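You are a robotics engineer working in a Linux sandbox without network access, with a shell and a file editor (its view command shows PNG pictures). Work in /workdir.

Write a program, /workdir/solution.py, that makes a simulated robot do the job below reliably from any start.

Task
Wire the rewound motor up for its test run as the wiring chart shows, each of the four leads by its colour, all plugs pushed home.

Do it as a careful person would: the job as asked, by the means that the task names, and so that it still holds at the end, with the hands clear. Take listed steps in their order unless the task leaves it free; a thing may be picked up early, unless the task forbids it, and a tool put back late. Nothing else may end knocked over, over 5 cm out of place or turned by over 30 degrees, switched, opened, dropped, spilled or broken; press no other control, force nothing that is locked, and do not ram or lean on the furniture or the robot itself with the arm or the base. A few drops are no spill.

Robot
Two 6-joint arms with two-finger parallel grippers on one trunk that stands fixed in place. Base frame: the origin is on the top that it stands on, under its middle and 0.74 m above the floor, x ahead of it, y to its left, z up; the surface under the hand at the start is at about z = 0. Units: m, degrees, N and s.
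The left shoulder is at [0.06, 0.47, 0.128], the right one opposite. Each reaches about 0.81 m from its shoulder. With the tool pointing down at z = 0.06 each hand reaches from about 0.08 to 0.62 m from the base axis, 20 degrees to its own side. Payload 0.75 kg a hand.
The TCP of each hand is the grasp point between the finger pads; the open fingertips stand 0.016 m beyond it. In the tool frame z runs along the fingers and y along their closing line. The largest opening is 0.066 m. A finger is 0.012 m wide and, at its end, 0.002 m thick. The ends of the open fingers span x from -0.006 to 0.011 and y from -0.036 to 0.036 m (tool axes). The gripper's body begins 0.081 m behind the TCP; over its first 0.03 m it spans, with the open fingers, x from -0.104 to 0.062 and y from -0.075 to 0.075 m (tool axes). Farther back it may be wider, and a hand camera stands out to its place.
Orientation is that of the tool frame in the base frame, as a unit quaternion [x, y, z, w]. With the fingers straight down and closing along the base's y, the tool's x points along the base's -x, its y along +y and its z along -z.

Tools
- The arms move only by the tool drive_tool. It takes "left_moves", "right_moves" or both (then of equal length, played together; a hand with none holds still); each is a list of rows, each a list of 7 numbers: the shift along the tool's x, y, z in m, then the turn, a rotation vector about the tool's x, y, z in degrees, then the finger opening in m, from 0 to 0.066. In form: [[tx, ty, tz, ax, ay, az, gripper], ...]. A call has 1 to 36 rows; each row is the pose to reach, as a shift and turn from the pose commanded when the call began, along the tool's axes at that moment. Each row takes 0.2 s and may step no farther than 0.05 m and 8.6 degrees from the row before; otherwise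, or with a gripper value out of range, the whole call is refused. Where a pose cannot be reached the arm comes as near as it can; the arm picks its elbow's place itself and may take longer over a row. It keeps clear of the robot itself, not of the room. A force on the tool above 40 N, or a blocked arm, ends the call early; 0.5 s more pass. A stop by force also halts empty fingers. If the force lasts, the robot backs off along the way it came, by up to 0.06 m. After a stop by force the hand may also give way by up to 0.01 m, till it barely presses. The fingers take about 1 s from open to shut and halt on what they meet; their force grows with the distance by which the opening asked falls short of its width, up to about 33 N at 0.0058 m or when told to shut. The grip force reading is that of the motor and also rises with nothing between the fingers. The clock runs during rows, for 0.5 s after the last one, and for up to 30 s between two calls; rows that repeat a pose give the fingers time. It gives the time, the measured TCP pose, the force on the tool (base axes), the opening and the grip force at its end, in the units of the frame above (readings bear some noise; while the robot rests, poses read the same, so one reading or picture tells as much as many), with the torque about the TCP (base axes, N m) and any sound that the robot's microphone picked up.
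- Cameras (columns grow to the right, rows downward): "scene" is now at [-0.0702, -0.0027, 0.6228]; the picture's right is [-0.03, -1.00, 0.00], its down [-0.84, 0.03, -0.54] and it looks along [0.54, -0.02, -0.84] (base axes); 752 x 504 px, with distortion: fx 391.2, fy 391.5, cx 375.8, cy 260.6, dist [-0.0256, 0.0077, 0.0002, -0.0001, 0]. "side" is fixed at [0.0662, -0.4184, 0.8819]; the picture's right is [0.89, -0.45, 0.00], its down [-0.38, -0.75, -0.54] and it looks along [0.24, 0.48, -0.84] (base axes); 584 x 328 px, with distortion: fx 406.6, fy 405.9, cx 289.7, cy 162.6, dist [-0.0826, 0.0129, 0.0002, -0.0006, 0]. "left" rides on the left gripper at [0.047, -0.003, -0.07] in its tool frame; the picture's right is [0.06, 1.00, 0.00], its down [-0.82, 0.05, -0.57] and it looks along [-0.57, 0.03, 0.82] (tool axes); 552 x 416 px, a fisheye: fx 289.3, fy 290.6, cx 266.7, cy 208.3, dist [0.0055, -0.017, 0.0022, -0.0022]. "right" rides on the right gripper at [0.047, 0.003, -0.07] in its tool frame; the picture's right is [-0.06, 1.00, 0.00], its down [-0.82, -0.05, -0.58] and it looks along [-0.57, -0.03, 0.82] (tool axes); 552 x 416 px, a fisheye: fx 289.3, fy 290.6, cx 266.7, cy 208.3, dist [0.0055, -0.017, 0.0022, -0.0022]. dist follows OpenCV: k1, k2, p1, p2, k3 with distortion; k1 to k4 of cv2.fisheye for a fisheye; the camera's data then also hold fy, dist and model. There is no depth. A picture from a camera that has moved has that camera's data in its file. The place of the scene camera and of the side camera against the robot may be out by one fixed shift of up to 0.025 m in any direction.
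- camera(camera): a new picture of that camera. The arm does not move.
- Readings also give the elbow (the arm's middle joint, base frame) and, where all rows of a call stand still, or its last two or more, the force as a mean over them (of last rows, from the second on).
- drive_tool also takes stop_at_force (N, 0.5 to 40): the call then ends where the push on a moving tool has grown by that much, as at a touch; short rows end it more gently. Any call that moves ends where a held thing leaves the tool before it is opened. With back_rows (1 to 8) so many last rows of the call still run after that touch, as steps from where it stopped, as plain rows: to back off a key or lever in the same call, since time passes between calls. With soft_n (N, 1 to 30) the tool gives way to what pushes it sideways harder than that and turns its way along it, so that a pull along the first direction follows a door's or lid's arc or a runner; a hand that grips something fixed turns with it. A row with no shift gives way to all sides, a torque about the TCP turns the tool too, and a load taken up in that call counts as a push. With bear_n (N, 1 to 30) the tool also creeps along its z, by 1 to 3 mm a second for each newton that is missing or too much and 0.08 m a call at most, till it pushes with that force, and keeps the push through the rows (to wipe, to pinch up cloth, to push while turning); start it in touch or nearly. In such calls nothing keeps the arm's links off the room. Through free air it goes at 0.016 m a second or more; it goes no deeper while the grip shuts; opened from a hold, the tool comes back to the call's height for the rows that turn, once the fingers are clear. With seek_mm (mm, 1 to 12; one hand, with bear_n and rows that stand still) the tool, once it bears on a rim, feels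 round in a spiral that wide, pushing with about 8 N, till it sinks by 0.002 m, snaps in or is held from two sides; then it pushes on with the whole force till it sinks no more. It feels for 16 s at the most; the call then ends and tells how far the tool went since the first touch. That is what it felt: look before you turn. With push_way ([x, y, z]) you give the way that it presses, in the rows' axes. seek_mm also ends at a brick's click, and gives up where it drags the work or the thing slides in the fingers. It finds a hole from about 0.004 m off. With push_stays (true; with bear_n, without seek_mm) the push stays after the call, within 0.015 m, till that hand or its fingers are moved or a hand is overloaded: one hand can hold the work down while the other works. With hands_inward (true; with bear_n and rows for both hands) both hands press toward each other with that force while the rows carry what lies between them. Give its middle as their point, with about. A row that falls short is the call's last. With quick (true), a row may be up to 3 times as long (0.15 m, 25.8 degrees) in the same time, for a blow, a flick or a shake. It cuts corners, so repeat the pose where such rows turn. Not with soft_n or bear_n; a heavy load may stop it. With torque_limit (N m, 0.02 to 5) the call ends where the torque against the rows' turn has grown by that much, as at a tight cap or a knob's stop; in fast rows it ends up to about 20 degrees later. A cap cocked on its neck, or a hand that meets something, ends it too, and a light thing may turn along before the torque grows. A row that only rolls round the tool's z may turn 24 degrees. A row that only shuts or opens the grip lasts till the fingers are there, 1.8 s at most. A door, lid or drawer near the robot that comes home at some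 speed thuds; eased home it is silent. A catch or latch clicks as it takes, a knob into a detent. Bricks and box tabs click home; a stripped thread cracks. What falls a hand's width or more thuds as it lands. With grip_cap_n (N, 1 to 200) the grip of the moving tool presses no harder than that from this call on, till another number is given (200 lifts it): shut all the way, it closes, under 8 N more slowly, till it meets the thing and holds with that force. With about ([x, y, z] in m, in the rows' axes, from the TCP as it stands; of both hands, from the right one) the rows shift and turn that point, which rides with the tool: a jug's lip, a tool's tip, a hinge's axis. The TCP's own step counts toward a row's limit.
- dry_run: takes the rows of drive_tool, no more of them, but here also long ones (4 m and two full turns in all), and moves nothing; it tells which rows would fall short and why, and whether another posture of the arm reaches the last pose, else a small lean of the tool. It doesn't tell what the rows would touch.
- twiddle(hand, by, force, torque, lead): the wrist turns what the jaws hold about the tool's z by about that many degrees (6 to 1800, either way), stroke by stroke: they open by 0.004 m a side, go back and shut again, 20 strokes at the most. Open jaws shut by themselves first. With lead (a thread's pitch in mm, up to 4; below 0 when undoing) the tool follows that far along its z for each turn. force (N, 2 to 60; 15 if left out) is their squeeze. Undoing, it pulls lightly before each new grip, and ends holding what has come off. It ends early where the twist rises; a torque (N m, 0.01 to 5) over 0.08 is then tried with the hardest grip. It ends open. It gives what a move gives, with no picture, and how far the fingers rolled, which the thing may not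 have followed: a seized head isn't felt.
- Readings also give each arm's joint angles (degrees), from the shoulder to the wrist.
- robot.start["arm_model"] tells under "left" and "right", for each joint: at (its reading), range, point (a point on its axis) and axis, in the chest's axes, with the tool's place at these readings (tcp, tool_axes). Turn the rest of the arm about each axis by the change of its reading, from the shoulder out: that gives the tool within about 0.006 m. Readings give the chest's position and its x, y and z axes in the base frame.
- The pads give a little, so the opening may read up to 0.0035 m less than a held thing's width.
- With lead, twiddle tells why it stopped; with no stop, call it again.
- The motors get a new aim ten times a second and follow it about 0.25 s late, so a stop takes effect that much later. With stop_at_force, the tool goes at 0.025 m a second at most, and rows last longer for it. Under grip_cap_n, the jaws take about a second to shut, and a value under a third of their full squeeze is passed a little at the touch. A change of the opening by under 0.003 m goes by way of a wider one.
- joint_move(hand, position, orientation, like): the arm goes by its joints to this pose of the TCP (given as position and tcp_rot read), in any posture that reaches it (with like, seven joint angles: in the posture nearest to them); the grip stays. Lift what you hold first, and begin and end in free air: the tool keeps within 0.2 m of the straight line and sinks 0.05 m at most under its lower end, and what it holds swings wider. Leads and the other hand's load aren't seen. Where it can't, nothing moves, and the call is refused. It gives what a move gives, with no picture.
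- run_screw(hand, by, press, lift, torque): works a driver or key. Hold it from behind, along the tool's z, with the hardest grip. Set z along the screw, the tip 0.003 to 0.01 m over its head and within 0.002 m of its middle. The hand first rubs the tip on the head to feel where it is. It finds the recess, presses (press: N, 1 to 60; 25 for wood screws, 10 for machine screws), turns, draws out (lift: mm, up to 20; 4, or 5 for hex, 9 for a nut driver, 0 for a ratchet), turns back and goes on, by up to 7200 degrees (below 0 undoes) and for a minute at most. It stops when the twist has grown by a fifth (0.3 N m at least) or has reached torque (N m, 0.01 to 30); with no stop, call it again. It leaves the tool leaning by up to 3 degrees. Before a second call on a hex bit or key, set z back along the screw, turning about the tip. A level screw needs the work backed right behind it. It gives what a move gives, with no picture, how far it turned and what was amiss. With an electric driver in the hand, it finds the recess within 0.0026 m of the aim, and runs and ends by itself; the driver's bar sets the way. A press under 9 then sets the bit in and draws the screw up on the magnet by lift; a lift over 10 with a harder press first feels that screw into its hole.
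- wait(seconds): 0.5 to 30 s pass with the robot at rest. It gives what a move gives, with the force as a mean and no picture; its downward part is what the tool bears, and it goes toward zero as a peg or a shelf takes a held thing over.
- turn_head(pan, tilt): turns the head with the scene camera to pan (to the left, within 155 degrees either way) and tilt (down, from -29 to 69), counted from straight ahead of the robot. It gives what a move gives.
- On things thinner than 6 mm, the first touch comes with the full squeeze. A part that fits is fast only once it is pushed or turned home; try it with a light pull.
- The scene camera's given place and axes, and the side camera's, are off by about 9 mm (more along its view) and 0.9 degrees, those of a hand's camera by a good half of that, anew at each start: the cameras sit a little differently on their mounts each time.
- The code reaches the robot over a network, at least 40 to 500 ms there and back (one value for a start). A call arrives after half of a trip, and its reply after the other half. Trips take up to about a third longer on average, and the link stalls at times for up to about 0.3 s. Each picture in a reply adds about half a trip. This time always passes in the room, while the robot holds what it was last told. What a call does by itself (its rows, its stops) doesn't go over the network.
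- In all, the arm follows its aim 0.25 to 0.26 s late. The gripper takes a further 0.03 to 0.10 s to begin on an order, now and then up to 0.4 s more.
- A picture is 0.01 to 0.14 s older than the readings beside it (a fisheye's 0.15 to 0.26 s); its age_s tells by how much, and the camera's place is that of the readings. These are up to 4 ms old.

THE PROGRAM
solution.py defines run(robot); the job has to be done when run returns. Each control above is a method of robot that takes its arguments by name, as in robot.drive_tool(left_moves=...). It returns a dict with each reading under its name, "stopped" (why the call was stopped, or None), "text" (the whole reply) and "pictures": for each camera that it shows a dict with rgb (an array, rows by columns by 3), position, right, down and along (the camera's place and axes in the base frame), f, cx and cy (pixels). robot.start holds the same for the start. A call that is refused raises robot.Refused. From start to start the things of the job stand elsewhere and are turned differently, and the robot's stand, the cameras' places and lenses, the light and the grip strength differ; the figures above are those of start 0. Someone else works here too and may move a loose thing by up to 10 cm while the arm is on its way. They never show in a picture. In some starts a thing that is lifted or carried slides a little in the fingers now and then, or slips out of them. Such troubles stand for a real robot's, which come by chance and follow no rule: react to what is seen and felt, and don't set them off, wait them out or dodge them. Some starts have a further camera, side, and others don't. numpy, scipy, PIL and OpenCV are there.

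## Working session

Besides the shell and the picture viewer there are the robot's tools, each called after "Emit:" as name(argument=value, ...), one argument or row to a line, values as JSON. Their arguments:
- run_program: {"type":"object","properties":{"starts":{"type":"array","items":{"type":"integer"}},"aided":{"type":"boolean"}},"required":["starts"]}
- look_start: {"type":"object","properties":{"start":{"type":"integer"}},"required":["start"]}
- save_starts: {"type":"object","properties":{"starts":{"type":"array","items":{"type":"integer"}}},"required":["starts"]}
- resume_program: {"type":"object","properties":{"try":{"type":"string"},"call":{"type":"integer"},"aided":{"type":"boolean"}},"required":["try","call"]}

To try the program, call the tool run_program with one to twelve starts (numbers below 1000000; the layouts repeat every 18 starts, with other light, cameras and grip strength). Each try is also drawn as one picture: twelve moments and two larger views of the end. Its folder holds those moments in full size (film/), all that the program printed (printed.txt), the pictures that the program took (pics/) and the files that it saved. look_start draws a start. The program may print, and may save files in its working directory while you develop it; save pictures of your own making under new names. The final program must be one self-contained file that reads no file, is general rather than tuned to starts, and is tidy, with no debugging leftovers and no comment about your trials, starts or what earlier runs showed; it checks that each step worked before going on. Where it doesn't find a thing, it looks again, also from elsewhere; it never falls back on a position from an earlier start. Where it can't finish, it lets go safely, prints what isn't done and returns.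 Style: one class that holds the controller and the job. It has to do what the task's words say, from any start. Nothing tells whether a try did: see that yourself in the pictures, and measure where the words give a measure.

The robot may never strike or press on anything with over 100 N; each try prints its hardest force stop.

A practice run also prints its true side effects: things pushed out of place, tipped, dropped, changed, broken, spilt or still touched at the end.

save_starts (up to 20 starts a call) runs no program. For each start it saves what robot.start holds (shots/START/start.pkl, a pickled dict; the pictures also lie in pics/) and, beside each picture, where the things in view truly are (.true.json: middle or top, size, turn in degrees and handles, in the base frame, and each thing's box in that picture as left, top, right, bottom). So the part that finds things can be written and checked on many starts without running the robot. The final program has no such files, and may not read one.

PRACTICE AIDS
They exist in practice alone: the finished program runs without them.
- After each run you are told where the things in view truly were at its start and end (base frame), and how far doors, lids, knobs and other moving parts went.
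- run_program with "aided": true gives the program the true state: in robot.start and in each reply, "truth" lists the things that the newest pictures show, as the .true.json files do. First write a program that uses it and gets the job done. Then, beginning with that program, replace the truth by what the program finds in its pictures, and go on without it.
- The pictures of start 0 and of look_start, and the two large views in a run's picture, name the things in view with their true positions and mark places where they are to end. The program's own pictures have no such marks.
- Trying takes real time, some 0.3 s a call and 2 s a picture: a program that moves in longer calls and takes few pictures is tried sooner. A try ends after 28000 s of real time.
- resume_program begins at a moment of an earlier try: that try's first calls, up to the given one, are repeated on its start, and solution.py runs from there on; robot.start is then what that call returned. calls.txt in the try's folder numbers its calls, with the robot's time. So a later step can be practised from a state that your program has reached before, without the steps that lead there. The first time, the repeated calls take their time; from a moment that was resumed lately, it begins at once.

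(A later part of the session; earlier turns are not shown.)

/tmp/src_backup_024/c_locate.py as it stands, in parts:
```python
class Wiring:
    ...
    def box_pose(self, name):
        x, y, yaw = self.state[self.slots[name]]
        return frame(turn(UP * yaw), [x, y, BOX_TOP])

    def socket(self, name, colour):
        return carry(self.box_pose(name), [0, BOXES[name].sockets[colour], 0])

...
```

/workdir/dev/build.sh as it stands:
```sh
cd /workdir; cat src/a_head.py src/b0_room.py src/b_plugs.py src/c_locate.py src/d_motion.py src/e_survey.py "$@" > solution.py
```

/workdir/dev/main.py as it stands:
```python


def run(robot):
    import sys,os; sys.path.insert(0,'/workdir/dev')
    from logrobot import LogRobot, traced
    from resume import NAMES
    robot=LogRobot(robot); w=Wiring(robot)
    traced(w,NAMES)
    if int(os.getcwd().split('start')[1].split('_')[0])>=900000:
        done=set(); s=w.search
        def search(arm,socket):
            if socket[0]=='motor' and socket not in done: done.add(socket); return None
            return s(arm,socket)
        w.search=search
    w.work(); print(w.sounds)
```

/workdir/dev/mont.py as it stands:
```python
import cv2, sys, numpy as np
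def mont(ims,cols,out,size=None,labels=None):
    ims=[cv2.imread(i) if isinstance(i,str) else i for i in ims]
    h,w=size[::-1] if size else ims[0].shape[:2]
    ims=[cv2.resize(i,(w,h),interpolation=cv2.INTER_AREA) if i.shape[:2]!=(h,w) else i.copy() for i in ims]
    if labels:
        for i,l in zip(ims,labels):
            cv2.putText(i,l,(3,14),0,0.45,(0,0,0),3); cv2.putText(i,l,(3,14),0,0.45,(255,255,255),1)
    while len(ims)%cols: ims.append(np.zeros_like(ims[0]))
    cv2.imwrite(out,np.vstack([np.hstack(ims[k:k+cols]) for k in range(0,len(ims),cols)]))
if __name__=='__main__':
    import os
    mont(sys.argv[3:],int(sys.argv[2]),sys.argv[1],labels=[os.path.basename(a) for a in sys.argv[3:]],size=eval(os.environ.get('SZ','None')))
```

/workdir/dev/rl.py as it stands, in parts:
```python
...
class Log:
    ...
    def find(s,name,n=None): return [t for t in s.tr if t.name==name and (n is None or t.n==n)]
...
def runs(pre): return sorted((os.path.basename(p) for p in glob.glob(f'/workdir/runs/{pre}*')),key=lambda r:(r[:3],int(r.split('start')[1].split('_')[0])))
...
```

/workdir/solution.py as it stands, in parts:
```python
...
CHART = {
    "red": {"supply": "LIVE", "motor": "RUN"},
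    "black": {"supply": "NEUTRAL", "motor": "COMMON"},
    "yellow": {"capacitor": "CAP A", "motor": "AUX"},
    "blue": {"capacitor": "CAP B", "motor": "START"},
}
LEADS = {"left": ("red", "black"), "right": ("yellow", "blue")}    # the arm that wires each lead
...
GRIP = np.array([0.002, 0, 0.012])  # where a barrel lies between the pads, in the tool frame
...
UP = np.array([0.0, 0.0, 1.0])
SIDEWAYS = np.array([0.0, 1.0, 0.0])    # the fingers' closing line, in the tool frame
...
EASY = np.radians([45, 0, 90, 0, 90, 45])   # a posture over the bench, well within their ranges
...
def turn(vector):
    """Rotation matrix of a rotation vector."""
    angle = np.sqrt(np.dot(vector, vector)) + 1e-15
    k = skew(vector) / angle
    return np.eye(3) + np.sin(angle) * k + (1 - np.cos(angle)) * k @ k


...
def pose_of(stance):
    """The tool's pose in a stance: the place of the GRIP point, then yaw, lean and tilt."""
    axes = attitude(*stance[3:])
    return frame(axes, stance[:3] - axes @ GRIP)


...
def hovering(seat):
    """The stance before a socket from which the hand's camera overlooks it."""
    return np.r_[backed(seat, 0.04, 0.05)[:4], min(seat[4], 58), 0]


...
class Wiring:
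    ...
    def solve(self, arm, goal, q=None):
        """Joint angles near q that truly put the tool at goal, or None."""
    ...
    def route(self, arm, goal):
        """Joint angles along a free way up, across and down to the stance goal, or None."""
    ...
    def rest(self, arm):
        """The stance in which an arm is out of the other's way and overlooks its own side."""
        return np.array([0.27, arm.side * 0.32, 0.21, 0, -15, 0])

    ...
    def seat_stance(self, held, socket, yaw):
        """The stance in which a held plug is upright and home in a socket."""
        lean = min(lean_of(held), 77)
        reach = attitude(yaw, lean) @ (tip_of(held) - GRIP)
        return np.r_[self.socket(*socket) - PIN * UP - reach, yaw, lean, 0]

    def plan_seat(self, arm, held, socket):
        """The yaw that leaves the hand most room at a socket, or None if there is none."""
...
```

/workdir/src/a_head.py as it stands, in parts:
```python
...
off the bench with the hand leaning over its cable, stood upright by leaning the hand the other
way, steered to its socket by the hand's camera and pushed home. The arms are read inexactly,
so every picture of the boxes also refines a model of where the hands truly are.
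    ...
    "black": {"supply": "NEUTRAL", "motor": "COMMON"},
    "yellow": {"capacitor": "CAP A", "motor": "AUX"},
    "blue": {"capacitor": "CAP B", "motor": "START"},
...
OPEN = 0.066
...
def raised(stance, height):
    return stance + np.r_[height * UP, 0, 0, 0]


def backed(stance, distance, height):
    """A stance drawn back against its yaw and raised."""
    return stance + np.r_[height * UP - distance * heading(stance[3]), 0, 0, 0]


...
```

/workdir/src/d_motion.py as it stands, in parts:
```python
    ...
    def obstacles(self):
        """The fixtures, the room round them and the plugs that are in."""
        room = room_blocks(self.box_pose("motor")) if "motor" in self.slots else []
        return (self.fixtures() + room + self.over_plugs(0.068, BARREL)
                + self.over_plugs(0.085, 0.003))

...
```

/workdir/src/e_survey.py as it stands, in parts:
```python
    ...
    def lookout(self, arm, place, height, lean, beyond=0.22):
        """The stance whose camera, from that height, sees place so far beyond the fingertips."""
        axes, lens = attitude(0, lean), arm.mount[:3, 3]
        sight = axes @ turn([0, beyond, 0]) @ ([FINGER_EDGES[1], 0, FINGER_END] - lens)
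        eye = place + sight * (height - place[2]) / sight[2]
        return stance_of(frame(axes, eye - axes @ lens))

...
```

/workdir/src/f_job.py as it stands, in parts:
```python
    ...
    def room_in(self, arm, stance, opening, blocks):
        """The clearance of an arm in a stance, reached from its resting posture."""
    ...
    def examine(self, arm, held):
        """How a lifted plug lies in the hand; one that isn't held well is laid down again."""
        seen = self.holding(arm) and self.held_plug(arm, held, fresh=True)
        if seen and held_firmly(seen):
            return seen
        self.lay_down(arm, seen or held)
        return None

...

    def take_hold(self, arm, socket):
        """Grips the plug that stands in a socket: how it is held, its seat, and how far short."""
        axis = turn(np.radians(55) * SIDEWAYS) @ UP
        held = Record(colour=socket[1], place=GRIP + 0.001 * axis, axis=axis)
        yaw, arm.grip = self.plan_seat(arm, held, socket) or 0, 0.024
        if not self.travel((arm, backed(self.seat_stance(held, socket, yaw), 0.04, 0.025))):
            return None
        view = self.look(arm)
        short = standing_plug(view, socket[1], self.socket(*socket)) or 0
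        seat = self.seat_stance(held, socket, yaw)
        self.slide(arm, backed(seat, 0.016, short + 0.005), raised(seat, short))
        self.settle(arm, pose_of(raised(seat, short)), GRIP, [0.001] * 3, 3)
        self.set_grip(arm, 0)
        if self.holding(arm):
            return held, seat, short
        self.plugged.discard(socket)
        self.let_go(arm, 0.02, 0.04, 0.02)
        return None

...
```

Emit:
resume_program(
  try="026_start360008",
  call=69,
)

```text
start 360008: the program ran to its end; ended at 77 s after 0 calls; force stops 0; side effects: none; picture: runs/030_start360008/film.png
truly, at the start (base frame, m): red test lead middle [0.418, 0.331, 0.003]; red test plug middle [0.311, 0.317, 0.006], turned -71.0 degrees; red test plug middle [0.323, 0.277, 0.006], turned -72.0 degrees; black test lead middle [0.278, 0.313, 0.003]; black test plug middle [0.172, 0.331, 0.006], turned -88.0 degrees; black test plug middle [0.173, 0.289, 0.006], turned -88.0 degrees; yellow test lead middle [0.399, -0.353, 0.003]; yellow test plug middle [0.302, -0.305, 0.006], turned -106.0 degrees; yellow test plug middle [0.29, -0.345, 0.006], turned -106.0 degrees; blue test lead middle [0.223, -0.263, 0.003]; blue test plug middle [0.146, -0.187, 0.006], turned -123.0 degrees; blue test plug middle [0.123, -0.222, 0.006], turned -123.0 degrees; wiring chart middle [0.562, 0.015, 0.133], turned -89.0 degrees
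truly, at the end (base frame, m): red test lead middle [0.325, 0.198, 0.102]; red test plug middle [0.236, 0.211, 0.052], turned -98.0 degrees; red test plug middle [0.315, 0.264, 0.011], turned 3.0 degrees; black test lead middle [0.278, 0.314, 0.003]; black test plug middle [0.172, 0.331, 0.006], turned -88.0 degrees; black test plug middle [0.173, 0.289, 0.006], turned -88.0 degrees; yellow test lead middle [0.399, -0.353, 0.003]; yellow test plug middle [0.302, -0.305, 0.006], turned -106.0 degrees; yellow test plug middle [0.29, -0.345, 0.006], turned -106.0 degrees; blue test lead middle [0.223, -0.263, 0.003]; blue test plug middle [0.146, -0.187, 0.006], turned -123.0 degrees; blue test plug middle [0.123, -0.222, 0.006], turned -123.0 degrees; slot insulator middle [0.181, 0.556, 0.028], turned 0.0 degrees; slot insulator middle [0.181, 0.59, 0.028], turned 0.0 degrees; knurled lock nut middle [0.265, 0.58, 0.007], turned -90.0 degrees; slot insulator middle [0.181, 0.624, 0.028], turned 0.0 degrees
76.9 heard: None [0.6, 0.7, -3.9]
```

```bash
cd /workdir; cp dev/final_025.py solution.py; tail -3 solution.py
```

```text
def run(robot):
    Wiring(robot).work()
```

```bash
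cd /workdir; printf 'def run(robot):\n    print(robot.start["t"], "heard:", robot.start.get("heard"), robot.start["left_force"])\n' > solution.py
```

```text
(no output)
```

Emit:
resume_program(
  try="026_start360008",
  call=65,
)

```text
start 360008: the program ran to its end; ended at 72 s after 0 calls; force stops 0; side effects: tw red lead a is still touched; picture: runs/031_start360008/film.png
truly, at the start (base frame, m): red test lead middle [0.418, 0.331, 0.003]; red test plug middle [0.311, 0.317, 0.006], turned -71.0 degrees; red test plug middle [0.323, 0.277, 0.006], turned -72.0 degrees; black test lead middle [0.278, 0.313, 0.003]; black test plug middle [0.172, 0.331, 0.006], turned -88.0 degrees; black test plug middle [0.173, 0.289, 0.006], turned -88.0 degrees; yellow test lead middle [0.399, -0.353, 0.003]; yellow test plug middle [0.302, -0.305, 0.006], turned -106.0 degrees; yellow test plug middle [0.29, -0.345, 0.006], turned -106.0 degrees; blue test lead middle [0.223, -0.263, 0.003]; blue test plug middle [0.146, -0.187, 0.006], turned -123.0 degrees; blue test plug middle [0.123, -0.222, 0.006], turned -123.0 degrees; wiring chart middle [0.562, 0.015, 0.133], turned -89.0 degrees
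truly, at the end (base frame, m): red test lead middle [0.326, 0.197, 0.102]; red test plug middle [0.236, 0.211, 0.053], turned -98.0 degrees; red test plug middle [0.315, 0.264, 0.011], turned 3.0 degrees; black test lead middle [0.278, 0.314, 0.003]; black test plug middle [0.172, 0.331, 0.006], turned -88.0 degrees; black test plug middle [0.173, 0.289, 0.006], turned -88.0 degrees; yellow test lead middle [0.399, -0.353, 0.003]; yellow test plug middle [0.302, -0.305, 0.006], turned -106.0 degrees; yellow test plug middle [0.29, -0.345, 0.006], turned -106.0 degrees; blue test lead middle [0.223, -0.263, 0.003]; blue test plug middle [0.146, -0.187, 0.006], turned -123.0 degrees; blue test plug middle [0.123, -0.222, 0.006], turned -123.0 degrees; slot insulator middle [0.181, 0.556, 0.028], turned 0.0 degrees; knurled lock nut middle [0.265, 0.58, 0.007], turned -90.0 degrees; slot insulator middle [0.181, 0.59, 0.028], turned 0.0 degrees; wiring chart middle [0.562, 0.015, 0.133], turned -89.0 degrees
72.4 heard: snap [1.9, 4.7, 10.7]
```

```bash
cd /workdir; cp dev/final_025.py solution.py; tail -3 solution.py
```

```text
def run(robot):
    Wiring(robot).work()
```

View /workdir/runs/026_start180007/film.png

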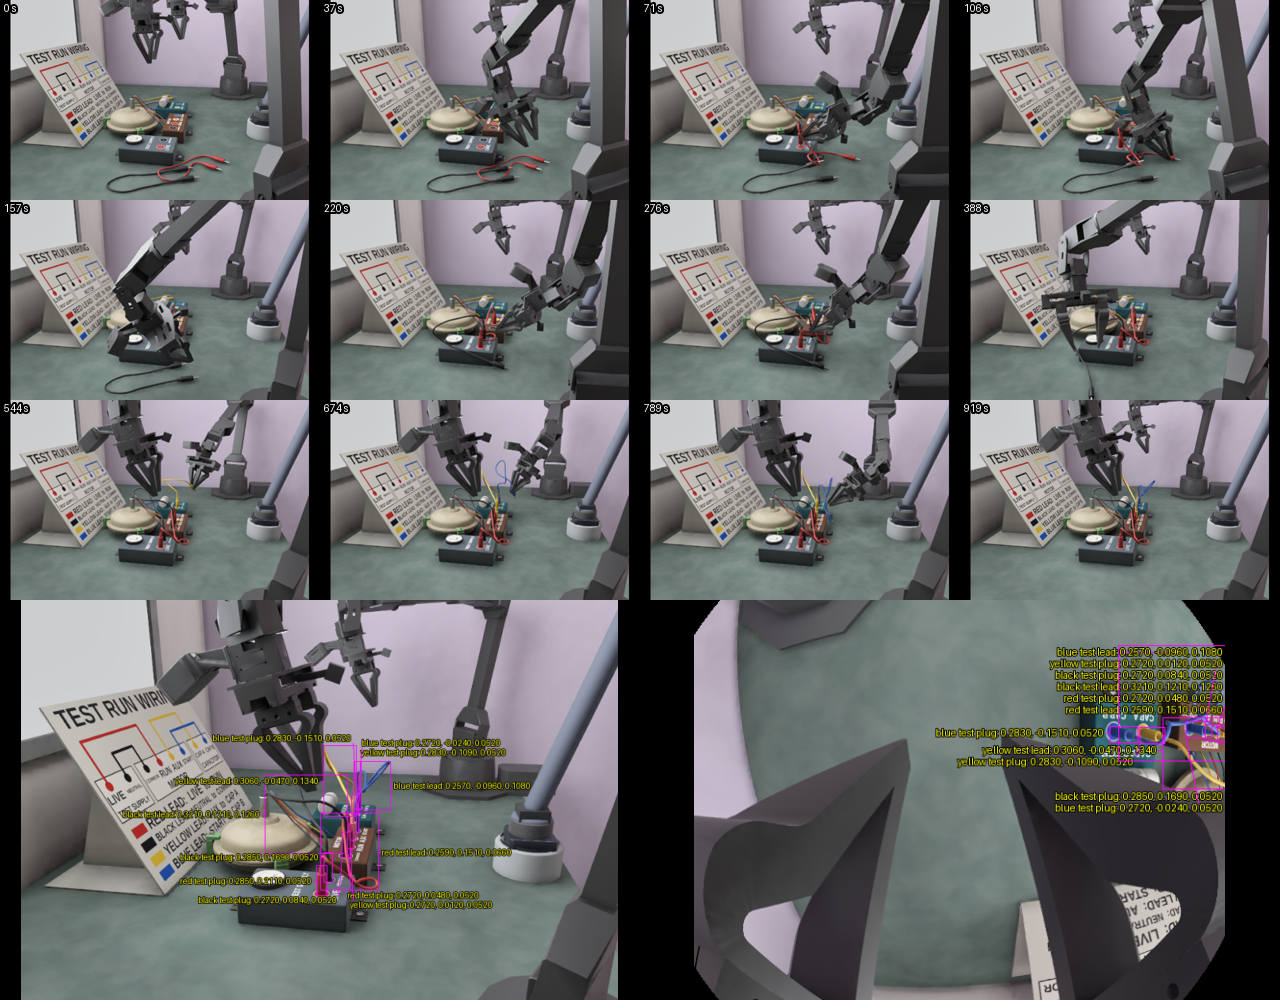

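```bash
cd /workdir/dev; cmp ../solution.py final_025.py; cat > t61.py <<'EOF'
from rl import *
g=Log('024_start72'); t=g.find('pick')[0]
for dx in (-0.1,-0.05,0,0.05,0.1):
    row=[]
    for dy in (-0.2,-0.15,-0.1,0,0.05,0.1,0.15):
        w=g.w(t)
        for s in w.slots.values(): w.state[s]+= [dx,dy,0]
        bad=[]
        for arm in w.arms:
            for c in LEADS[arm.name]:
                for b in CHART[c]:
                    fails=''
                    for lean in (55,65,75):
                        axis=turn(np.radians(lean)*SIDEWAYS)@UP
                        held=Record(colour=c,place=GRIP+0.001*axis,axis=axis)
                        yaw=w.plan_seat(arm,held,(b,c))
                        arm.q=w.solve(arm,pose_of(w.rest(arm)),EASY); arm.grip=0
                        if yaw is None: fails+=str(lean)[0]
                        elif not w.route(arm,hovering(w.seat_stance(held,(b,c),yaw))): fails+='r'+str(lean)[0]
                    if fails: bad.append(b[0]+c[:3]+fails)
                    w.plugged.add((b,c))
        row.append(f'{dy}:{",".join(bad) or "ok"}')
    print(dx,' | '.join(row),flush=True)
EOF
timeout 570 python3 t61.py
```

```text
-0.1 -0.2:sred567,mred567,sbla567,mbla567 | -0.15:mred567,sbla567,mbla567 | -0.1:mred567,mbla567 | 0:myel567,mblu567 | 0.05:myel567,mblu567 | 0.1:cyel567,myel567,mblu567 | 0.15:cyel567,myel567,cblu567,mblu567
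-0.05 -0.2:mred567,mbla567 | -0.15:mred67,mbla567 | -0.1:ok | 0:ok | 0.05:myel7,mblu7 | 0.1:myel567,mblu567 | 0.15:myel567,mblu567
0 -0.2:ok | -0.15:ok | -0.1:ok | 0:ok | 0.05:ok | 0.1:ok | 0.15:mblu7
0.05 -0.2:ok | -0.15:ok | -0.1:ok | 0:ok | 0.05:ok | 0.1:ok | 0.15:ok
0.1 -0.2:ok | -0.15:ok | -0.1:ok | 0:ok | 0.05:ok | 0.1:ok | 0.15:ok
```

```bash
cd /workdir/dev; cat > t62.py <<'EOF'
from rl import *
g=Log('024_start72'); t=g.find('pick')[0]
for dx,dy in ((-0.1,0),(-0.05,0.05),(-0.05,0.1),(-0.05,-0.05),(-0.1,-0.05),(0,0.05),(0,0.1),(0.05,0)):
    w=g.w(t)
    for s in w.slots.values(): w.state[s]+= [dx,dy,0]
    print('==',dx,dy)
    for arm,name in ((w.arms[0],'supply'),(w.arms[1],'capacitor'),(w.arms[0],'motor'),(w.arms[1],'motor')):
        r=''
        for height, lean in ((0.15, 28), (0.18, -6), (0.2, 2), (0.19, -18), (0.23, -4)):
            arm.q=w.solve(arm,pose_of(w.rest(arm)),EASY); arm.grip=OPEN
            r+='y' if w.route(arm,w.lookout(arm,w.box_pose(name)[:3,3],height+0.03*(name=='motor'),lean)) else '-'
        print('  study',arm.name[0],name[0],r,end='')
    print()
    for arm in w.arms:
        for c in LEADS[arm.name]:
            for b in CHART[c]:
                axis=turn(np.radians(58)*SIDEWAYS)@UP
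                held=Record(colour=c,place=GRIP+0.001*axis,axis=axis)
                if w.plan_seat(arm,held,(b,c)) is None:
                    blocks=w.obstacles(); out=[]
                    for swing in range(-90,61,10):
                        seat=w.seat_stance(held,(b,c),arm.side*swing)
                        out.append(f"{swing}:{1e3*w.room_in(arm, raised(seat, 0.003), 0.019, blocks):.0f}/{1e3*w.room_in(arm, hovering(seat), 0.019, blocks):.0f}")
                    print('  ',b,c,' '.join(out))
                w.plugged.add((b,c))
    s=''
    for arm in w.arms:
        for c in LEADS[arm.name]:
            for b in CHART[c]:
                s+=f' {b[0]}{c[:3]} '
                for swing, height, lean in ((-15, 0.05, 42), (-35, 0.07, 28), (10, 0.06, 32), (0, 0.1, 15)):
                    arm.q=w.solve(arm,pose_of(w.rest(arm)),EASY); arm.grip=0.03
                    s+='y' if w.route(arm,backed(np.r_[w.socket(b,c), arm.side * swing, lean, 0], 0.05, height)) else '-'
    print('  views',s,flush=True)
EOF
timeout 570 python3 t62.py
```

```text
== -0.1 0
  study l s yyyyy  study r c yyyyy  study l m -yyyy  study r m -yyyy
   motor yellow -90:-1000/15 -80:-1000/-1000 -70:1/28 -60:2/14 -50:-14/4 -40:-23/-7 -30:-16/-22 -20:-16/-20 -10:-38/-25 0:-43/-25 10:-51/-22 20:-59/-29 30:-48/-44 40:-31/-1000 50:-1000/-1000 60:-1000/-1000
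   motor blue -90:-7/11 -80:-1000/-1000 -70:-3/22 -60:-2/23 -50:-3/18 -40:-8/6 -30:-21/-1 -20:-17/-24 -10:-16/-22 0:-32/-25 10:-44/-23 20:-51/-26 30:-47/-43 40:-32/-1000 50:-18/-1000 60:-1000/-1000
  views  sred y-yy mred -y-y sbla y-yy mbla yy-y cyel yyyy myel ---- cblu yyyy mblu -y--
== -0.05 0.05
  study l s yyyyy  study r c yyyyy  study l m yyyyy  study r m y----
  views  sred yyyy mred yyyy sbla yyyy mbla yyyy cyel yyyy myel -yyy cblu yyyy mblu -yyy
== -0.05 0.1
  study l s yyyyy  study r c yyyyy  study l m yyyyy  study r m -----
   motor yellow -90:-5/15 -80:-1000/-1000 -70:-1000/-1000 -60:2/26 -50:4/26 -40:9/-12 -30:-7/-41 -20:-19/-48 -10:-26/-57 0:-27/-57 10:-1000/-1000 20:-1000/-1000 30:-1000/-1000 40:-1000/-1000 50:-1000/-1000 60:-1000/-1000
   motor blue -90:-7/11 -80:-1000/-1000 -70:-1000/-1000 -60:-2/23 -50:-3/24 -40:-3/14 -30:-6/-24 -20:-19/-57 -10:-27/-50 0:-28/-59 10:-25/-55 20:-1000/-1000 30:-1000/-1000 40:-1000/-1000 50:-1000/-1000 60:-1000/-1000
  views  sred -yyy mred yyyy sbla yyyy mbla yyyy cyel yyyy myel yy-- cblu yyyy mblu yyyy
== -0.05 -0.05
  study l s yyyyy  study r c yyyyy  study l m yyyyy  study r m yyyyy
  views  sred yyyy mred -y-y sbla yyyy mbla yy-y cyel yyyy myel yy-y cblu yyyy mblu yyyy
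== -0.1 -0.05
  study l s yyyyy  study r c yyyyy  study l m -yyyy  study r m -yyyy
   motor red -90:-1000/17 -80:-1000/-1000 -70:6/34 -60:9/18 -50:-8/6 -40:-21/0 -30:-19/-22 -20:-16/-20 -10:-35/-26 0:-49/-24 10:-50/-23 20:-50/-37 30:-39/-53 40:-25/-1000 50:-1000/-1000 60:-1000/-1000
   motor black -90:-7/11 -80:-1000/-1000 -70:-6/15 -60:-4/24 -50:-3/25 -40:-2/12 -30:-16/4 -20:-18/-15 -10:-16/-14 0:-29/-25 10:-53/-25 20:-55/-33 30:-43/-52 40:-27/-1000 50:-18/-1000 60:-1000/-1000
  views  sred y-yy mred ---y sbla yyyy mbla -y-y cyel yyyy myel -y-y cblu y-yy mblu yy-y
== 0 0.05
  study l s yyyyy  study r c yyyyy  study l m yyyyy  study r m y----
  views  sred yyyy mred yyyy sbla yyyy mbla yyyy cyel yyyy myel yyyy cblu yyyy mblu yyyy
== 0 0.1
  study l s yyyyy  study r c yyyyy  study l m yyyyy  study r m -----
  views  sred yyyy mred yyyy sbla yyyy mbla yyyy cyel yyyy myel yy-- cblu yyyy mblu yyyy
== 0.05 0
  study l s yyyyy  study r c yyyyy  study l m yyy-y  study r m y----
  views  sred yyyy mred yyyy sbla yyyy mbla yyyy cyel yyyy myel yyyy cblu yyyy mblu yyyy
```

Emit:
run_program(
  starts=[1807,3607,1800,1811,1808,1802,1809,1813,1803,3611,1806,1810],
  aided=false,
)

```text
start 1807: the program ran to its end; ended at 674 s after 494 calls; force stops 0; side effects: none; picture: runs/032_start1807/film.png
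truly, at the start (base frame, m): red test lead middle [0.224, 0.237, 0.004]; red test plug middle [0.156, 0.228, 0.006], turned -118.0 degrees; red test plug middle [0.136, 0.191, 0.006], turned -118.0 degrees; black test lead middle [0.314, 0.31, 0.003]; black test plug middle [0.208, 0.288, 0.006], turned -67.0 degrees; black test plug middle [0.225, 0.249, 0.006], turned -67.0 degrees; yellow test lead middle [0.438, -0.281, 0.003]; yellow test plug middle [0.341, -0.331, 0.006], turned -52.0 degrees; yellow test plug middle [0.367, -0.364, 0.006], turned -52.0 degrees; blue test lead middle [0.382, -0.225, 0.003]; blue test plug middle [0.286, -0.227, 0.006], turned -56.0 degrees; blue test plug middle [0.309, -0.262, 0.006], turned -56.0 degrees; wiring chart middle [0.613, -0.027, 0.133], turned -90.0 degrees; slot insulator middle [0.231, 0.556, 0.028], turned 0.0 degrees
truly, at the end (base frame, m): red test lead middle [0.261, 0.152, 0.068]; red test plug middle [0.285, 0.211, 0.052], turned -92.0 degrees; red test plug middle [0.272, 0.048, 0.052], turned -85.0 degrees; black test lead middle [0.325, 0.131, 0.118]; black test plug middle [0.285, 0.169, 0.052], turned -84.0 degrees; black test plug middle [0.272, 0.084, 0.052], turned 22.0 degrees; yellow test lead middle [0.304, -0.048, 0.136]; yellow test plug middle [0.283, -0.109, 0.052], turned -83.0 degrees; yellow test plug middle [0.272, 0.012, 0.052], turned -3.0 degrees; blue test lead middle [0.279, -0.133, 0.094]; blue test plug middle [0.272, -0.024, 0.052], turned -102.0 degrees; blue test plug middle [0.283, -0.151, 0.052], turned -84.0 degrees; slot insulator middle [0.231, 0.556, 0.028], turned 0.0 degrees; slot insulator middle [0.231, 0.59, 0.028], turned 0.0 degrees; knurled lock nut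 middle [0.315, 0.58, 0.007], turned -90.0 degrees; slot insulator middle [0.231, 0.624, 0.028], turned 0.0 degrees
All four leads are wired as the chart shows, and all plugs are home.

start 3607: the program ran to its end; ended at 647 s after 498 calls; force stops 0; side effects: none; picture: runs/032_start3607/film.png
truly, at the start (base frame, m): red test lead middle [0.224, 0.237, 0.004]; red test plug middle [0.156, 0.228, 0.006], turned -118.0 degrees; red test plug middle [0.136, 0.191, 0.006], turned -118.0 degrees; black test lead middle [0.314, 0.31, 0.003]; black test plug middle [0.208, 0.288, 0.006], turned -67.0 degrees; black test plug middle [0.225, 0.249, 0.006], turned -67.0 degrees; yellow test lead middle [0.438, -0.281, 0.003]; yellow test plug middle [0.341, -0.331, 0.006], turned -52.0 degrees; yellow test plug middle [0.367, -0.364, 0.006], turned -52.0 degrees; blue test lead middle [0.382, -0.225, 0.003]; blue test plug middle [0.286, -0.227, 0.006], turned -56.0 degrees; blue test plug middle [0.309, -0.262, 0.006], turned -56.0 degrees; wiring chart middle [0.613, -0.027, 0.133], turned -90.0 degrees
truly, at the end (base frame, m): red test lead middle [0.258, 0.151, 0.067]; red test plug middle [0.285, 0.211, 0.052], turned -91.0 degrees; red test plug middle [0.272, 0.048, 0.052], turned -85.0 degrees; black test lead middle [0.316, 0.121, 0.131]; black test plug middle [0.285, 0.169, 0.052], turned -84.0 degrees; black test plug middle [0.272, 0.084, 0.052], turned 13.0 degrees; yellow test lead middle [0.304, -0.048, 0.136]; yellow test plug middle [0.283, -0.109, 0.052], turned -88.0 degrees; yellow test plug middle [0.272, 0.012, 0.052], turned -8.0 degrees; blue test lead middle [0.268, -0.064, 0.096]; blue test plug middle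 [0.272, -0.024, 0.052], turned -135.0 degrees; blue test plug middle [0.283, -0.151, 0.052], turned -86.0 degrees; slot insulator middle [0.231, 0.556, 0.028], turned 0.0 degrees; slot insulator middle [0.231, 0.59, 0.028], turned 0.0 degrees; knurled lock nut middle [0.315, 0.58, 0.007], turned -90.0 degrees; slot insulator middle [0.231, 0.624, 0.028], turned 0.0 degrees
All four leads are wired as the chart shows, and all plugs are home.

start 1800: the program ran to its end; ended at 652 s after 451 calls; force stops 0; side effects: none; picture: runs/032_start1800/film.png
truly, at the start (base frame, m): red test lead middle [0.355, 0.259, 0.003]; red test plug middle [0.259, 0.293, 0.006], turned -110.0 degrees; red test plug middle [0.244, 0.254, 0.006], turned -110.0 degrees; black test lead middle [0.369, 0.363, 0.003]; black test plug middle [0.269, 0.403, 0.006], turned -101.0 degrees; black test plug middle [0.261, 0.362, 0.006], turned -101.0 degrees; yellow test lead middle [0.385, -0.3, 0.003]; yellow test plug middle [0.277, -0.304, 0.006], turned -77.0 degrees; yellow test plug middle [0.287, -0.345, 0.006], turned -77.0 degrees; blue test lead middle [0.241, -0.175, 0.004]; blue test plug middle [0.169, -0.114, 0.006], turned -66.0 degrees; blue test plug middle [0.186, -0.152, 0.006], turned -66.0 degrees; wiring chart middle [0.613, 0.024, 0.133], turned -92.0 degrees
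truly, at the end (base frame, m): red test lead middle [0.288, 0.157, 0.071]; red test plug middle [0.285, 0.211, 0.052], turned -90.0 degrees; red test plug middle [0.272, 0.048, 0.052], turned -14.0 degrees; black test lead middle [0.312, 0.123, 0.139]; black test plug middle [0.272, 0.084, 0.052], turned -146.0 degrees; black test plug middle [0.285, 0.169, 0.052], turned -96.0 degrees; yellow test lead middle [0.322, -0.047, 0.119]; yellow test plug middle [0.283, -0.109, 0.052], turned -78.0 degrees; yellow test plug middle [0.272, 0.012, 0.052], turned -3.0 degrees; blue test lead middle [0.266, -0.102, 0.055]; blue test plug middle [0.283, -0.151, 0.052], turned -81.0 degrees; blue test plug middle [0.272, -0.024, 0.052], turned -20.0 degrees; knurled lock nut middle [0.315, 0.58, 0.007], turned -90.0 degrees; slot insulator middle [0.231, 0.624, 0.028], turned 0.0 degrees; slot insulator middle [0.231, 0.658, 0.028], turned 0.0 degrees; black shaft collar middle [0.315, 0.65, 0.01], turned -90.0 degrees
All four leads are wired as the chart shows, and all plugs are home.

start 1811: the program ran to its end; ended at 490 s after 384 calls; force stops 0; side effects: none; picture: runs/032_start1811/film.png
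truly, at the start (base frame, m): red test lead middle [0.232, 0.129, 0.003]; red test plug middle [0.166, 0.1, 0.006], turned -101.0 degrees; red test plug middle [0.158, 0.059, 0.006], turned -101.0 degrees; black test lead middle [0.283, 0.3, 0.003]; black test plug middle [0.176, 0.287, 0.006], turned -72.0 degrees; black test plug middle [0.188, 0.247, 0.006], turned -72.0 degrees; yellow test lead middle [0.484, -0.398, 0.003]; yellow test plug middle [0.376, -0.391, 0.006], turned -82.0 degrees; yellow test plug middle [0.382, -0.433, 0.006], turned -82.0 degrees; blue test lead middle [0.237, -0.334, 0.003]; blue test plug middle [0.147, -0.274, 0.006], turned -112.0 degrees; blue test plug middle [0.131, -0.313, 0.006], turned -112.0 degrees; wiring chart middle [0.611, 0.046, 0.133], turned -88.0 degrees; slot insulator middle [0.231, 0.456, 0.028], turned 0.0 degrees
truly, at the end (base frame, m): red test lead middle [0.266, 0.054, 0.069]; red test plug middle [0.285, 0.111, 0.052], turned -90.0 degrees; red test plug middle [0.272, -0.052, 0.052], turned -95.0 degrees; black test lead middle [0.306, 0.024, 0.142]; black test plug middle [0.272, -0.016, 0.052], turned -175.0 degrees; black test plug middle [0.285, 0.069, 0.052], turned -100.0 degrees; yellow test lead middle [0.308, -0.148, 0.135]; yellow test plug middle [0.283, -0.209, 0.052], turned -86.0 degrees; yellow test plug middle [0.272, -0.088, 0.052], turned -21.0 degrees; blue test lead middle [0.302, -0.188, 0.136]; blue test plug middle [0.283, -0.251, 0.052], turned -86.0 degrees; blue test plug middle [0.272, -0.124, 0.052], turned -15.0 degrees; insulator peg board middle [0.23, 0.558, 0.012], turned -90.0 degrees; slot insulator middle [0.231, 0.592, 0.028], turned 0.0 degrees; slot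 insulator middle [0.231, 0.626, 0.028], turned 0.0 degrees; green index plate middle [0.32, 0.63, 0.005], turned -90.0 degrees
All four leads are wired as the chart shows, and all plugs are home.

start 1808: the program ran to its end; ended at 692 s after 418 calls; force stops 0; side effects: none; picture: runs/032_start1808/film.png
truly, at the start (base frame, m): red test lead middle [0.418, 0.331, 0.003]; red test plug middle [0.31, 0.317, 0.006], turned -71.0 degrees; red test plug middle [0.323, 0.277, 0.006], turned -72.0 degrees; black test lead middle [0.278, 0.313, 0.003]; black test plug middle [0.172, 0.331, 0.006], turned -88.0 degrees; black test plug middle [0.173, 0.289, 0.006], turned -88.0 degrees; yellow test lead middle [0.399, -0.353, 0.003]; yellow test plug middle [0.302, -0.305, 0.006], turned -105.0 degrees; yellow test plug middle [0.29, -0.345, 0.006], turned -106.0 degrees; blue test lead middle [0.223, -0.263, 0.003]; blue test plug middle [0.146, -0.187, 0.006], turned -123.0 degrees; blue test plug middle [0.123, -0.222, 0.006], turned -123.0 degrees; wiring chart middle [0.562, 0.015, 0.133], turned -89.0 degrees
truly, at the end (base frame, m): red test lead middle [0.264, 0.126, 0.104]; red test plug middle [0.235, 0.211, 0.052], turned -93.0 degrees; red test plug middle [0.222, 0.048, 0.052], turned -19.0 degrees; black test lead middle [0.271, 0.118, 0.123]; black test plug middle [0.235, 0.169, 0.052], turned -93.0 degrees; black test plug middle [0.222, 0.084, 0.052], turned 4.0 degrees; yellow test lead middle [0.272, -0.043, 0.115]; yellow test plug middle [0.233, -0.109, 0.052], turned -88.0 degrees; yellow test plug middle [0.222, 0.012, 0.052], turned 2.0 degrees; blue test lead middle [0.266, -0.085, 0.108]; blue test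 plug middle [0.222, -0.024, 0.052], turned -144.0 degrees; blue test plug middle [0.233, -0.151, 0.052], turned -84.0 degrees; wiring chart middle [0.562, 0.015, 0.133], turned -89.0 degrees
All four leads are wired as the chart shows, and all plugs are home.

start 1802: the program ran to its end; ended at 469 s after 374 calls; force stops 1, the hardest at 40 N; side effects: none; picture: runs/032_start1802/film.png
truly, at the start (base frame, m): red test lead middle [0.229, 0.306, 0.006]; red test plug middle [0.13, 0.261, 0.006], turned -56.0 degrees; red test plug middle [0.154, 0.227, 0.006], turned -56.0 degrees; black test lead middle [0.336, 0.262, 0.003]; black test plug middle [0.239, 0.296, 0.006], turned -111.0 degrees; black test plug middle [0.225, 0.257, 0.006], turned -111.0 degrees; yellow test lead middle [0.371, -0.295, 0.003]; yellow test plug middle [0.263, -0.297, 0.006], turned -78.0 degrees; yellow test plug middle [0.271, -0.338, 0.006], turned -78.0 degrees; blue test lead middle [0.202, -0.086, 0.008]; blue test plug middle [0.122, -0.14, 0.006], turned -55.0 degrees; blue test plug middle [0.146, -0.174, 0.006], turned -55.0 degrees; wiring chart middle [0.609, -0.007, 0.133], turned -89.0 degrees
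truly, at the end (base frame, m): red test lead middle [0.322, 0.126, 0.125]; red test plug middle [0.285, 0.211, 0.052], turned -74.0 degrees; red test plug middle [0.272, 0.048, 0.052], turned -126.0 degrees; black test lead middle [0.292, 0.135, 0.146]; black test plug middle [0.285, 0.169, 0.052], turned -84.0 degrees; black test plug middle [0.272, 0.084, 0.052], turned -37.0 degrees; yellow test lead middle [0.294, -0.049, 0.14]; yellow test plug middle [0.283, -0.109, 0.052], turned -83.0 degrees; yellow test plug middle [0.272, 0.012, 0.052], turned -3.0 degrees; blue test lead middle [0.309, -0.076, 0.113]; blue test plug middle [0.283, -0.151, 0.052], turned -81.0 degrees; blue test plug middle [0.272, -0.024, 0.052], turned 35.0 degrees; slot insulator middle [0.231, 0.556, 0.028], turned 0.0 degrees; slot insulator middle [0.231, 0.59, 0.028], turned 0.0 degrees; knurled lock nut middle [0.315, 0.58, 0.007], turned -90.0 degrees; slot insulator middle [0.231, 0.624, 0.028], turned 0.0 degrees
All four leads are wired as the chart shows, and all plugs are home.

start 1809: the program ran to its end; ended at 557 s after 407 calls; force stops 0; side effects: none; picture: runs/032_start1809/film.png
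truly, at the start (base frame, m): red test lead middle [0.425, 0.264, 0.003]; red test plug middle [0.324, 0.302, 0.006], turned -99.0 degrees; red test plug middle [0.317, 0.261, 0.006], turned -99.0 degrees; black test lead middle [0.276, 0.327, 0.003]; black test plug middle [0.185, 0.359, 0.006], turned -118.0 degrees; black test plug middle [0.165, 0.322, 0.006], turned -118.0 degrees; yellow test lead middle [0.459, -0.4, 0.003]; yellow test plug middle [0.384, -0.322, 0.006], turned -125.0 degrees; yellow test plug middle [0.36, -0.356, 0.006], turned -125.0 degrees; blue test lead middle [0.289, -0.201, 0.003]; blue test plug middle [0.179, -0.19, 0.006], turned -72.0 degrees; blue test plug middle [0.192, -0.23, 0.006], turned -72.0 degrees; wiring chart middle [0.609, 0.036, 0.133], turned -90.0 degrees; slot insulator middle [0.231, 0.556, 0.028], turned 0.0 degrees
truly, at the end (base frame, m): red test lead middle [0.305, 0.127, 0.128]; red test plug middle [0.272, 0.048, 0.052], turned -163.0 degrees; red test plug middle [0.285, 0.211, 0.052], turned -113.0 degrees; black test lead middle [0.272, 0.121, 0.148]; black test plug middle [0.272, 0.084, 0.052], turned -78.0 degrees; black test plug middle [0.285, 0.169, 0.052], turned -98.0 degrees; yellow test lead middle [0.307, -0.047, 0.134]; yellow test plug middle [0.283, -0.109, 0.052], turned -86.0 degrees; yellow test plug middle [0.272, 0.012, 0.052], turned -10.0 degrees; blue test lead middle [0.263, -0.116, 0.062]; blue test plug middle [0.283, -0.151, 0.052], turned -83.0 degrees; blue test plug middle [0.272, -0.024, 0.052], turned -67.0 degrees
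All four leads are wired as the chart shows, and all plugs are home.

start 1813: the program ran to its end; ended at 514 s after 403 calls; force stops 2, the hardest at 44 N; side effects: none; picture: runs/032_start1813/film.png
truly, at the start (base frame, m): red test lead middle [0.218, 0.265, 0.003]; red test plug middle [0.11, 0.265, 0.006], turned -80.0 degrees; red test plug middle [0.117, 0.224, 0.006], turned -74.0 degrees; black test lead middle [0.283, 0.353, 0.003]; black test plug middle [0.176, 0.364, 0.006], turned -85.0 degrees; black test plug middle [0.179, 0.323, 0.006], turned -85.0 degrees; yellow test lead middle [0.287, -0.385, 0.003]; yellow test plug middle [0.205, -0.314, 0.006], turned -120.0 degrees; yellow test plug middle [0.184, -0.35, 0.006], turned -120.0 degrees; blue test lead middle [0.319, -0.226, 0.003]; blue test plug middle [0.211, -0.22, 0.006], turned -82.0 degrees; blue test plug middle [0.217, -0.262, 0.006], turned -82.0 degrees; wiring chart middle [0.565, -0.007, 0.133], turned -91.0 degrees
truly, at the end (base frame, m): red test lead middle [0.259, 0.126, 0.121]; red test plug middle [0.222, 0.048, 0.052], turned -169.0 degrees; red test plug middle [0.235, 0.211, 0.052], turned -98.0 degrees; black test lead middle [0.256, 0.123, 0.143]; black test plug middle [0.222, 0.084, 0.052], turned -146.0 degrees; black test plug middle [0.235, 0.169, 0.052], turned -99.0 degrees; yellow test lead middle [0.27, -0.045, 0.118]; yellow test plug middle [0.233, -0.109, 0.052], turned -81.0 degrees; yellow test plug middle [0.222, 0.012, 0.052], turned 4.0 degrees; blue test lead middle [0.273, -0.076, 0.105]; blue test plug middle [0.222, -0.024, 0.052], turned -152.0 degrees; blue test plug middle [0.233, -0.151, 0.052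], turned -84.0 degrees; wiring chart middle [0.565, -0.007, 0.133], turned -91.0 degrees
All four leads are wired as the chart shows, and all plugs are home.

start 1803: the program ran to its end; ended at 607 s after 386 calls; force stops 0; side effects: none; picture: runs/032_start1803/film.png
truly, at the start (base frame, m): red test lead middle [0.469, 0.285, 0.003]; red test plug middle [0.361, 0.294, 0.006], turned -83.0 degrees; red test plug middle [0.366, 0.252, 0.006], turned -83.0 degrees; black test lead middle [0.384, 0.354, 0.003]; black test plug middle [0.29, 0.407, 0.006], turned -108.0 degrees; black test plug middle [0.277, 0.368, 0.006], turned -108.0 degrees; yellow test lead middle [0.243, -0.226, 0.003]; yellow test plug middle [0.135, -0.214, 0.006], turned -55.0 degrees; yellow test plug middle [0.159, -0.249, 0.006], turned -55.0 degrees; blue test lead middle [0.211, -0.144, 0.003]; blue test plug middle [0.131, -0.091, 0.006], turned -68.0 degrees; blue test plug middle [0.146, -0.13, 0.006], turned -68.0 degrees; wiring chart middle [0.612, -0.001, 0.133], turned -92.0 degrees
truly, at the end (base frame, m): red test lead middle [0.312, 0.128, 0.106]; red test plug middle [0.285, 0.211, 0.052], turned -87.0 degrees; red test plug middle [0.272, 0.048, 0.052], turned -35.0 degrees; black test lead middle [0.311, 0.123, 0.139]; black test plug middle [0.272, 0.084, 0.052], turned -145.0 degrees; black test plug middle [0.285, 0.169, 0.052], turned -98.0 degrees; yellow test lead middle [0.296, -0.045, 0.139]; yellow test plug middle [0.283, -0.109, 0.052], turned -79.0 degrees; yellow test plug middle [0.272, 0.012, 0.052], turned -51.0 degrees; blue test lead middle [0.265, -0.11, 0.066]; blue test plug middle [0.283, -0.151, 0.052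], turned -80.0 degrees; blue test plug middle [0.272, -0.024, 0.052], turned -67.0 degrees; slot insulator middle [0.231, 0.556, 0.028], turned 0.0 degrees; slot insulator middle [0.231, 0.59, 0.028], turned 0.0 degrees; knurled lock nut middle [0.315, 0.58, 0.007], turned -90.0 degrees; black shaft collar middle [0.315, 0.65, 0.01], turned -90.0 degrees
All four leads are wired as the chart shows, and all plugs are home.

start 3611: the program ran to its end; ended at 578 s after 391 calls; force stops 0; side effects: none; picture: runs/032_start3611/film.png
truly, at the start (base frame, m): red test lead middle [0.232, 0.129, 0.003]; red test plug middle [0.166, 0.1, 0.006], turned -101.0 degrees; red test plug middle [0.158, 0.059, 0.006], turned -101.0 degrees; black test lead middle [0.283, 0.3, 0.003]; black test plug middle [0.176, 0.287, 0.006], turned -72.0 degrees; black test plug middle [0.188, 0.247, 0.006], turned -72.0 degrees; yellow test lead middle [0.484, -0.398, 0.003]; yellow test plug middle [0.376, -0.391, 0.006], turned -82.0 degrees; yellow test plug middle [0.382, -0.433, 0.006], turned -82.0 degrees; blue test lead middle [0.237, -0.334, 0.003]; blue test plug middle [0.147, -0.274, 0.006], turned -112.0 degrees; blue test plug middle [0.131, -0.313, 0.006], turned -112.0 degrees; wiring chart middle [0.611, 0.046, 0.133], turned -88.0 degrees
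truly, at the end (base frame, m): red test lead middle [0.286, 0.052, 0.076]; red test plug middle [0.285, 0.111, 0.052], turned -98.0 degrees; red test plug middle [0.272, -0.052, 0.052], turned -95.0 degrees; black test lead middle [0.304, 0.025, 0.143]; black test plug middle [0.272, -0.016, 0.052], turned -171.0 degrees; black test plug middle [0.285, 0.069, 0.052], turned -95.0 degrees; yellow test lead middle [0.306, -0.148, 0.136]; yellow test plug middle [0.283, -0.209, 0.052], turned -83.0 degrees; yellow test plug middle [0.272, -0.088, 0.052], turned -22.0 degrees; blue test lead middle [0.3, -0.188, 0.137]; blue test plug middle [0.283, -0.251, 0.052], turned -89.0 degrees; blue test plug middle [0.272, -0.124, 0.052], turned -19.0 degrees; slot insulator middle [0.231, 0.558, 0.028], turned 0.0 degrees; black shaft collar middle [0.315, 0.55, 0.01], turned -90.0 degrees; insulator peg board middle [0.23, 0.558, 0.012], turned -90.0 degrees; slot insulator middle [0.231, 0.592, 0.028], turned 0.0 degrees
All four leads are wired as the chart shows, and all plugs are home.

start 1806: the program ran to its end; ended at 553 s after 427 calls; force stops 1, the hardest at 46 N; side effects: none; picture: runs/032_start1806/film.png
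truly, at the start (base frame, m): red test lead middle [0.413, 0.247, 0.003]; red test plug middle [0.334, 0.319, 0.006], turned -126.0 degrees; red test plug middle [0.31, 0.285, 0.006], turned -126.0 degrees; black test lead middle [0.347, 0.415, 0.003]; black test plug middle [0.24, 0.427, 0.006], turned -85.0 degrees; black test plug middle [0.243, 0.386, 0.006], turned -85.0 degrees; yellow test lead middle [0.469, -0.358, 0.003]; yellow test plug middle [0.369, -0.317, 0.006], turned -101.0 degrees; yellow test plug middle [0.361, -0.358, 0.006], turned -101.0 degrees; blue test lead middle [0.297, -0.239, 0.003]; blue test plug middle [0.221, -0.162, 0.006], turned -124.0 degrees; blue test plug middle [0.197, -0.197, 0.006], turned -124.0 degrees; wiring chart middle [0.613, 0.024, 0.133], turned -89.0 degrees
truly, at the end (base frame, m): red test lead middle [0.312, 0.127, 0.103]; red test plug middle [0.285, 0.211, 0.052], turned -95.0 degrees; red test plug middle [0.272, 0.048, 0.052], turned -23.0 degrees; black test lead middle [0.31, 0.123, 0.141]; black test plug middle [0.272, 0.084, 0.052], turned -155.0 degrees; black test plug middle [0.285, 0.169, 0.052], turned -96.0 degrees; yellow test lead middle [0.311, -0.046, 0.131]; yellow test plug middle [0.283, -0.109, 0.052], turned -85.0 degrees; yellow test plug middle [0.272, 0.012, 0.052], turned -40.0 degrees; blue test lead middle [0.313, -0.086, 0.116]; blue test plug middle [0.272, -0.024, 0.052], turned -156.0 degrees; blue test plug middle [0.283, -0.151, 0.052], turned -81.0 degrees; slot insulator middle [0.231, 0.556, 0.028], turned 0.0 degrees; slot insulator middle [0.231, 0.59, 0.028], turned 0.0 degrees; knurled lock nut middle [0.315, 0.58, 0.007], turned -90.0 degrees; slot insulator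 middle [0.231, 0.624, 0.028], turned 0.0 degrees
All four leads are wired as the chart shows, and all plugs are home.

start 1810: the program ran to its end; ended at 567 s after 441 calls; force stops 0; side effects: none; picture: runs/032_start1810/film.png
truly, at the start (base frame, m): red test lead middle [0.362, 0.214, 0.003]; red test plug middle [0.262, 0.236, 0.006], turned -103.0 degrees; red test plug middle [0.253, 0.196, 0.006], turned -103.0 degrees; black test lead middle [0.276, 0.281, 0.003]; black test plug middle [0.181, 0.333, 0.006], turned -108.0 degrees; black test plug middle [0.168, 0.293, 0.006], turned -108.0 degrees; yellow test lead middle [0.363, -0.439, 0.003]; yellow test plug middle [0.264, -0.393, 0.006], turned -104.0 degrees; yellow test plug middle [0.254, -0.434, 0.006], turned -104.0 degrees; blue test lead middle [0.465, -0.326, 0.003]; blue test plug middle [0.368, -0.278, 0.006], turned -105.0 degrees; blue test plug middle [0.357, -0.319, 0.006], turned -105.0 degrees; wiring chart middle [0.619, -0.02, 0.133], turned -90.0 degrees
truly, at the end (base frame, m): red test lead middle [0.278, 0.109, 0.075]; red test plug middle [0.285, 0.161, 0.052], turned -89.0 degrees; red test plug middle [0.272, -0.002, 0.052], turned -73.0 degrees; black test lead middle [0.306, 0.073, 0.142]; black test plug middle [0.272, 0.034, 0.052], turned -151.0 degrees; black test plug middle [0.285, 0.119, 0.052], turned -97.0 degrees; yellow test lead middle [0.305, -0.098, 0.136]; yellow test plug middle [0.283, -0.159, 0.052], turned -80.0 degrees; yellow test plug middle [0.272, -0.038, 0.052], turned -22.0 degrees; blue test lead middle [0.305, -0.136, 0.133]; blue test plug middle [0.283, -0.201, 0.052], turned -81.0 degrees; blue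 test plug middle [0.272, -0.074, 0.052], turned -31.0 degrees
All four leads are wired as the chart shows, and all plugs are home.
```

```bash
cd /workdir; for s in 1802 1813 1806; do echo == $s; grep -n -B7 -A3 -v "drive_tool$\|camera$" runs/032_start$s/calls.txt | cut -d- -f2- | cut -c1-200 | tr '\n' ';' | sed 's/ s drive_tool/d/g; s/ s camera/c/g'; echo; cat runs/032_start$s/printed.txt; done
```

```text
== 1802

All four leads are wired as the chart shows, and all plugs are home.
== 1813

All four leads are wired as the chart shows, and all plugs are home.
== 1806

All four leads are wired as the chart shows, and all plugs are home.
```

```bash
cd /workdir/dev; cat > t63.py <<'EOF'
from rl import *
from collections import Counter
for run in runs('024')+runs('017'):
    try: g=Log(run)
    except Exception as e: continue
    out=[]
    for n,c in enumerate(g.calls):
        if c[0]!='drive_tool' or not isinstance(c[2],dict): continue
        f=max(np.linalg.norm(c[2][a+'_force']) for a in('left','right'))
        if f>24 or c[2].get('stopped'):
            names=[t.name for t in g.tr if t.n<=n<getattr(t,'end',t.n+1)]
            last=[t for t in g.tr if t.n<=n and t.name in('pinch','push','unplug','take_hold','lay_down','hoist','travel','reseat')]
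            t=max(last,key=lambda t:t.n)
            p=[t for t in g.find('pinch') if 0<=n-t.n<12]
            out.append(f"{n}:{'pinch+%d'%(n-p[0].n) if p else t.name} {f:.0f}{'!' if c[2].get('stopped') else ''}")
    if out: print(run,' | '.join(out))
EOF
timeout 570 python3 t63.py | cut -c1-250
```

```text
024_start72 410:travel 26
024_start78 58:travel 25
024_start79 136:travel 25 | 158:take_hold 26
024_start83 194:unplug 26 | 195:unplug 28 | 275:take_hold 25
024_start84 57:travel 24 | 58:travel 27 | 78:take_hold 26
017_start62 175:travel 26 | 176:travel 29
017_start66 72:take_hold 25 | 152:travel 25
017_start68 171:travel 27
017_start900008 313:travel 25
017_start900010 107:travel 26 | 108:travel 36 | 109:travel 31
```

```bash
cd /workdir; sh dev/build.sh src/f_job.py dev/main.py; python3 -c "import solution"; cat dev/resume.py | head -8
```

```text
import sys,pickle; sys.path.insert(0,'/workdir/dev')
from logrobot import *
NAMES='look scan held_plug standing_plug choose_grasp travel settle pinch pick lay_down plug_in push wire unplug hoist press_home inspect enter bear take_hold search secure shortfall reseat insert'.split()
def resume(robot,Wiring,run,n,name=None):
    L=load(f'/workdir/runs/{run}/log.pkl'); tr=[l[2][1] for l in L if l[0]=='note' and l[2][0]=='trace']
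    t=[t for t in tr if t.n0==n and (name is None or t.name==name)][-1]
    w=Wiring(Record(start=L[0][2])); 
    d=pickle.loads(t.before)
```

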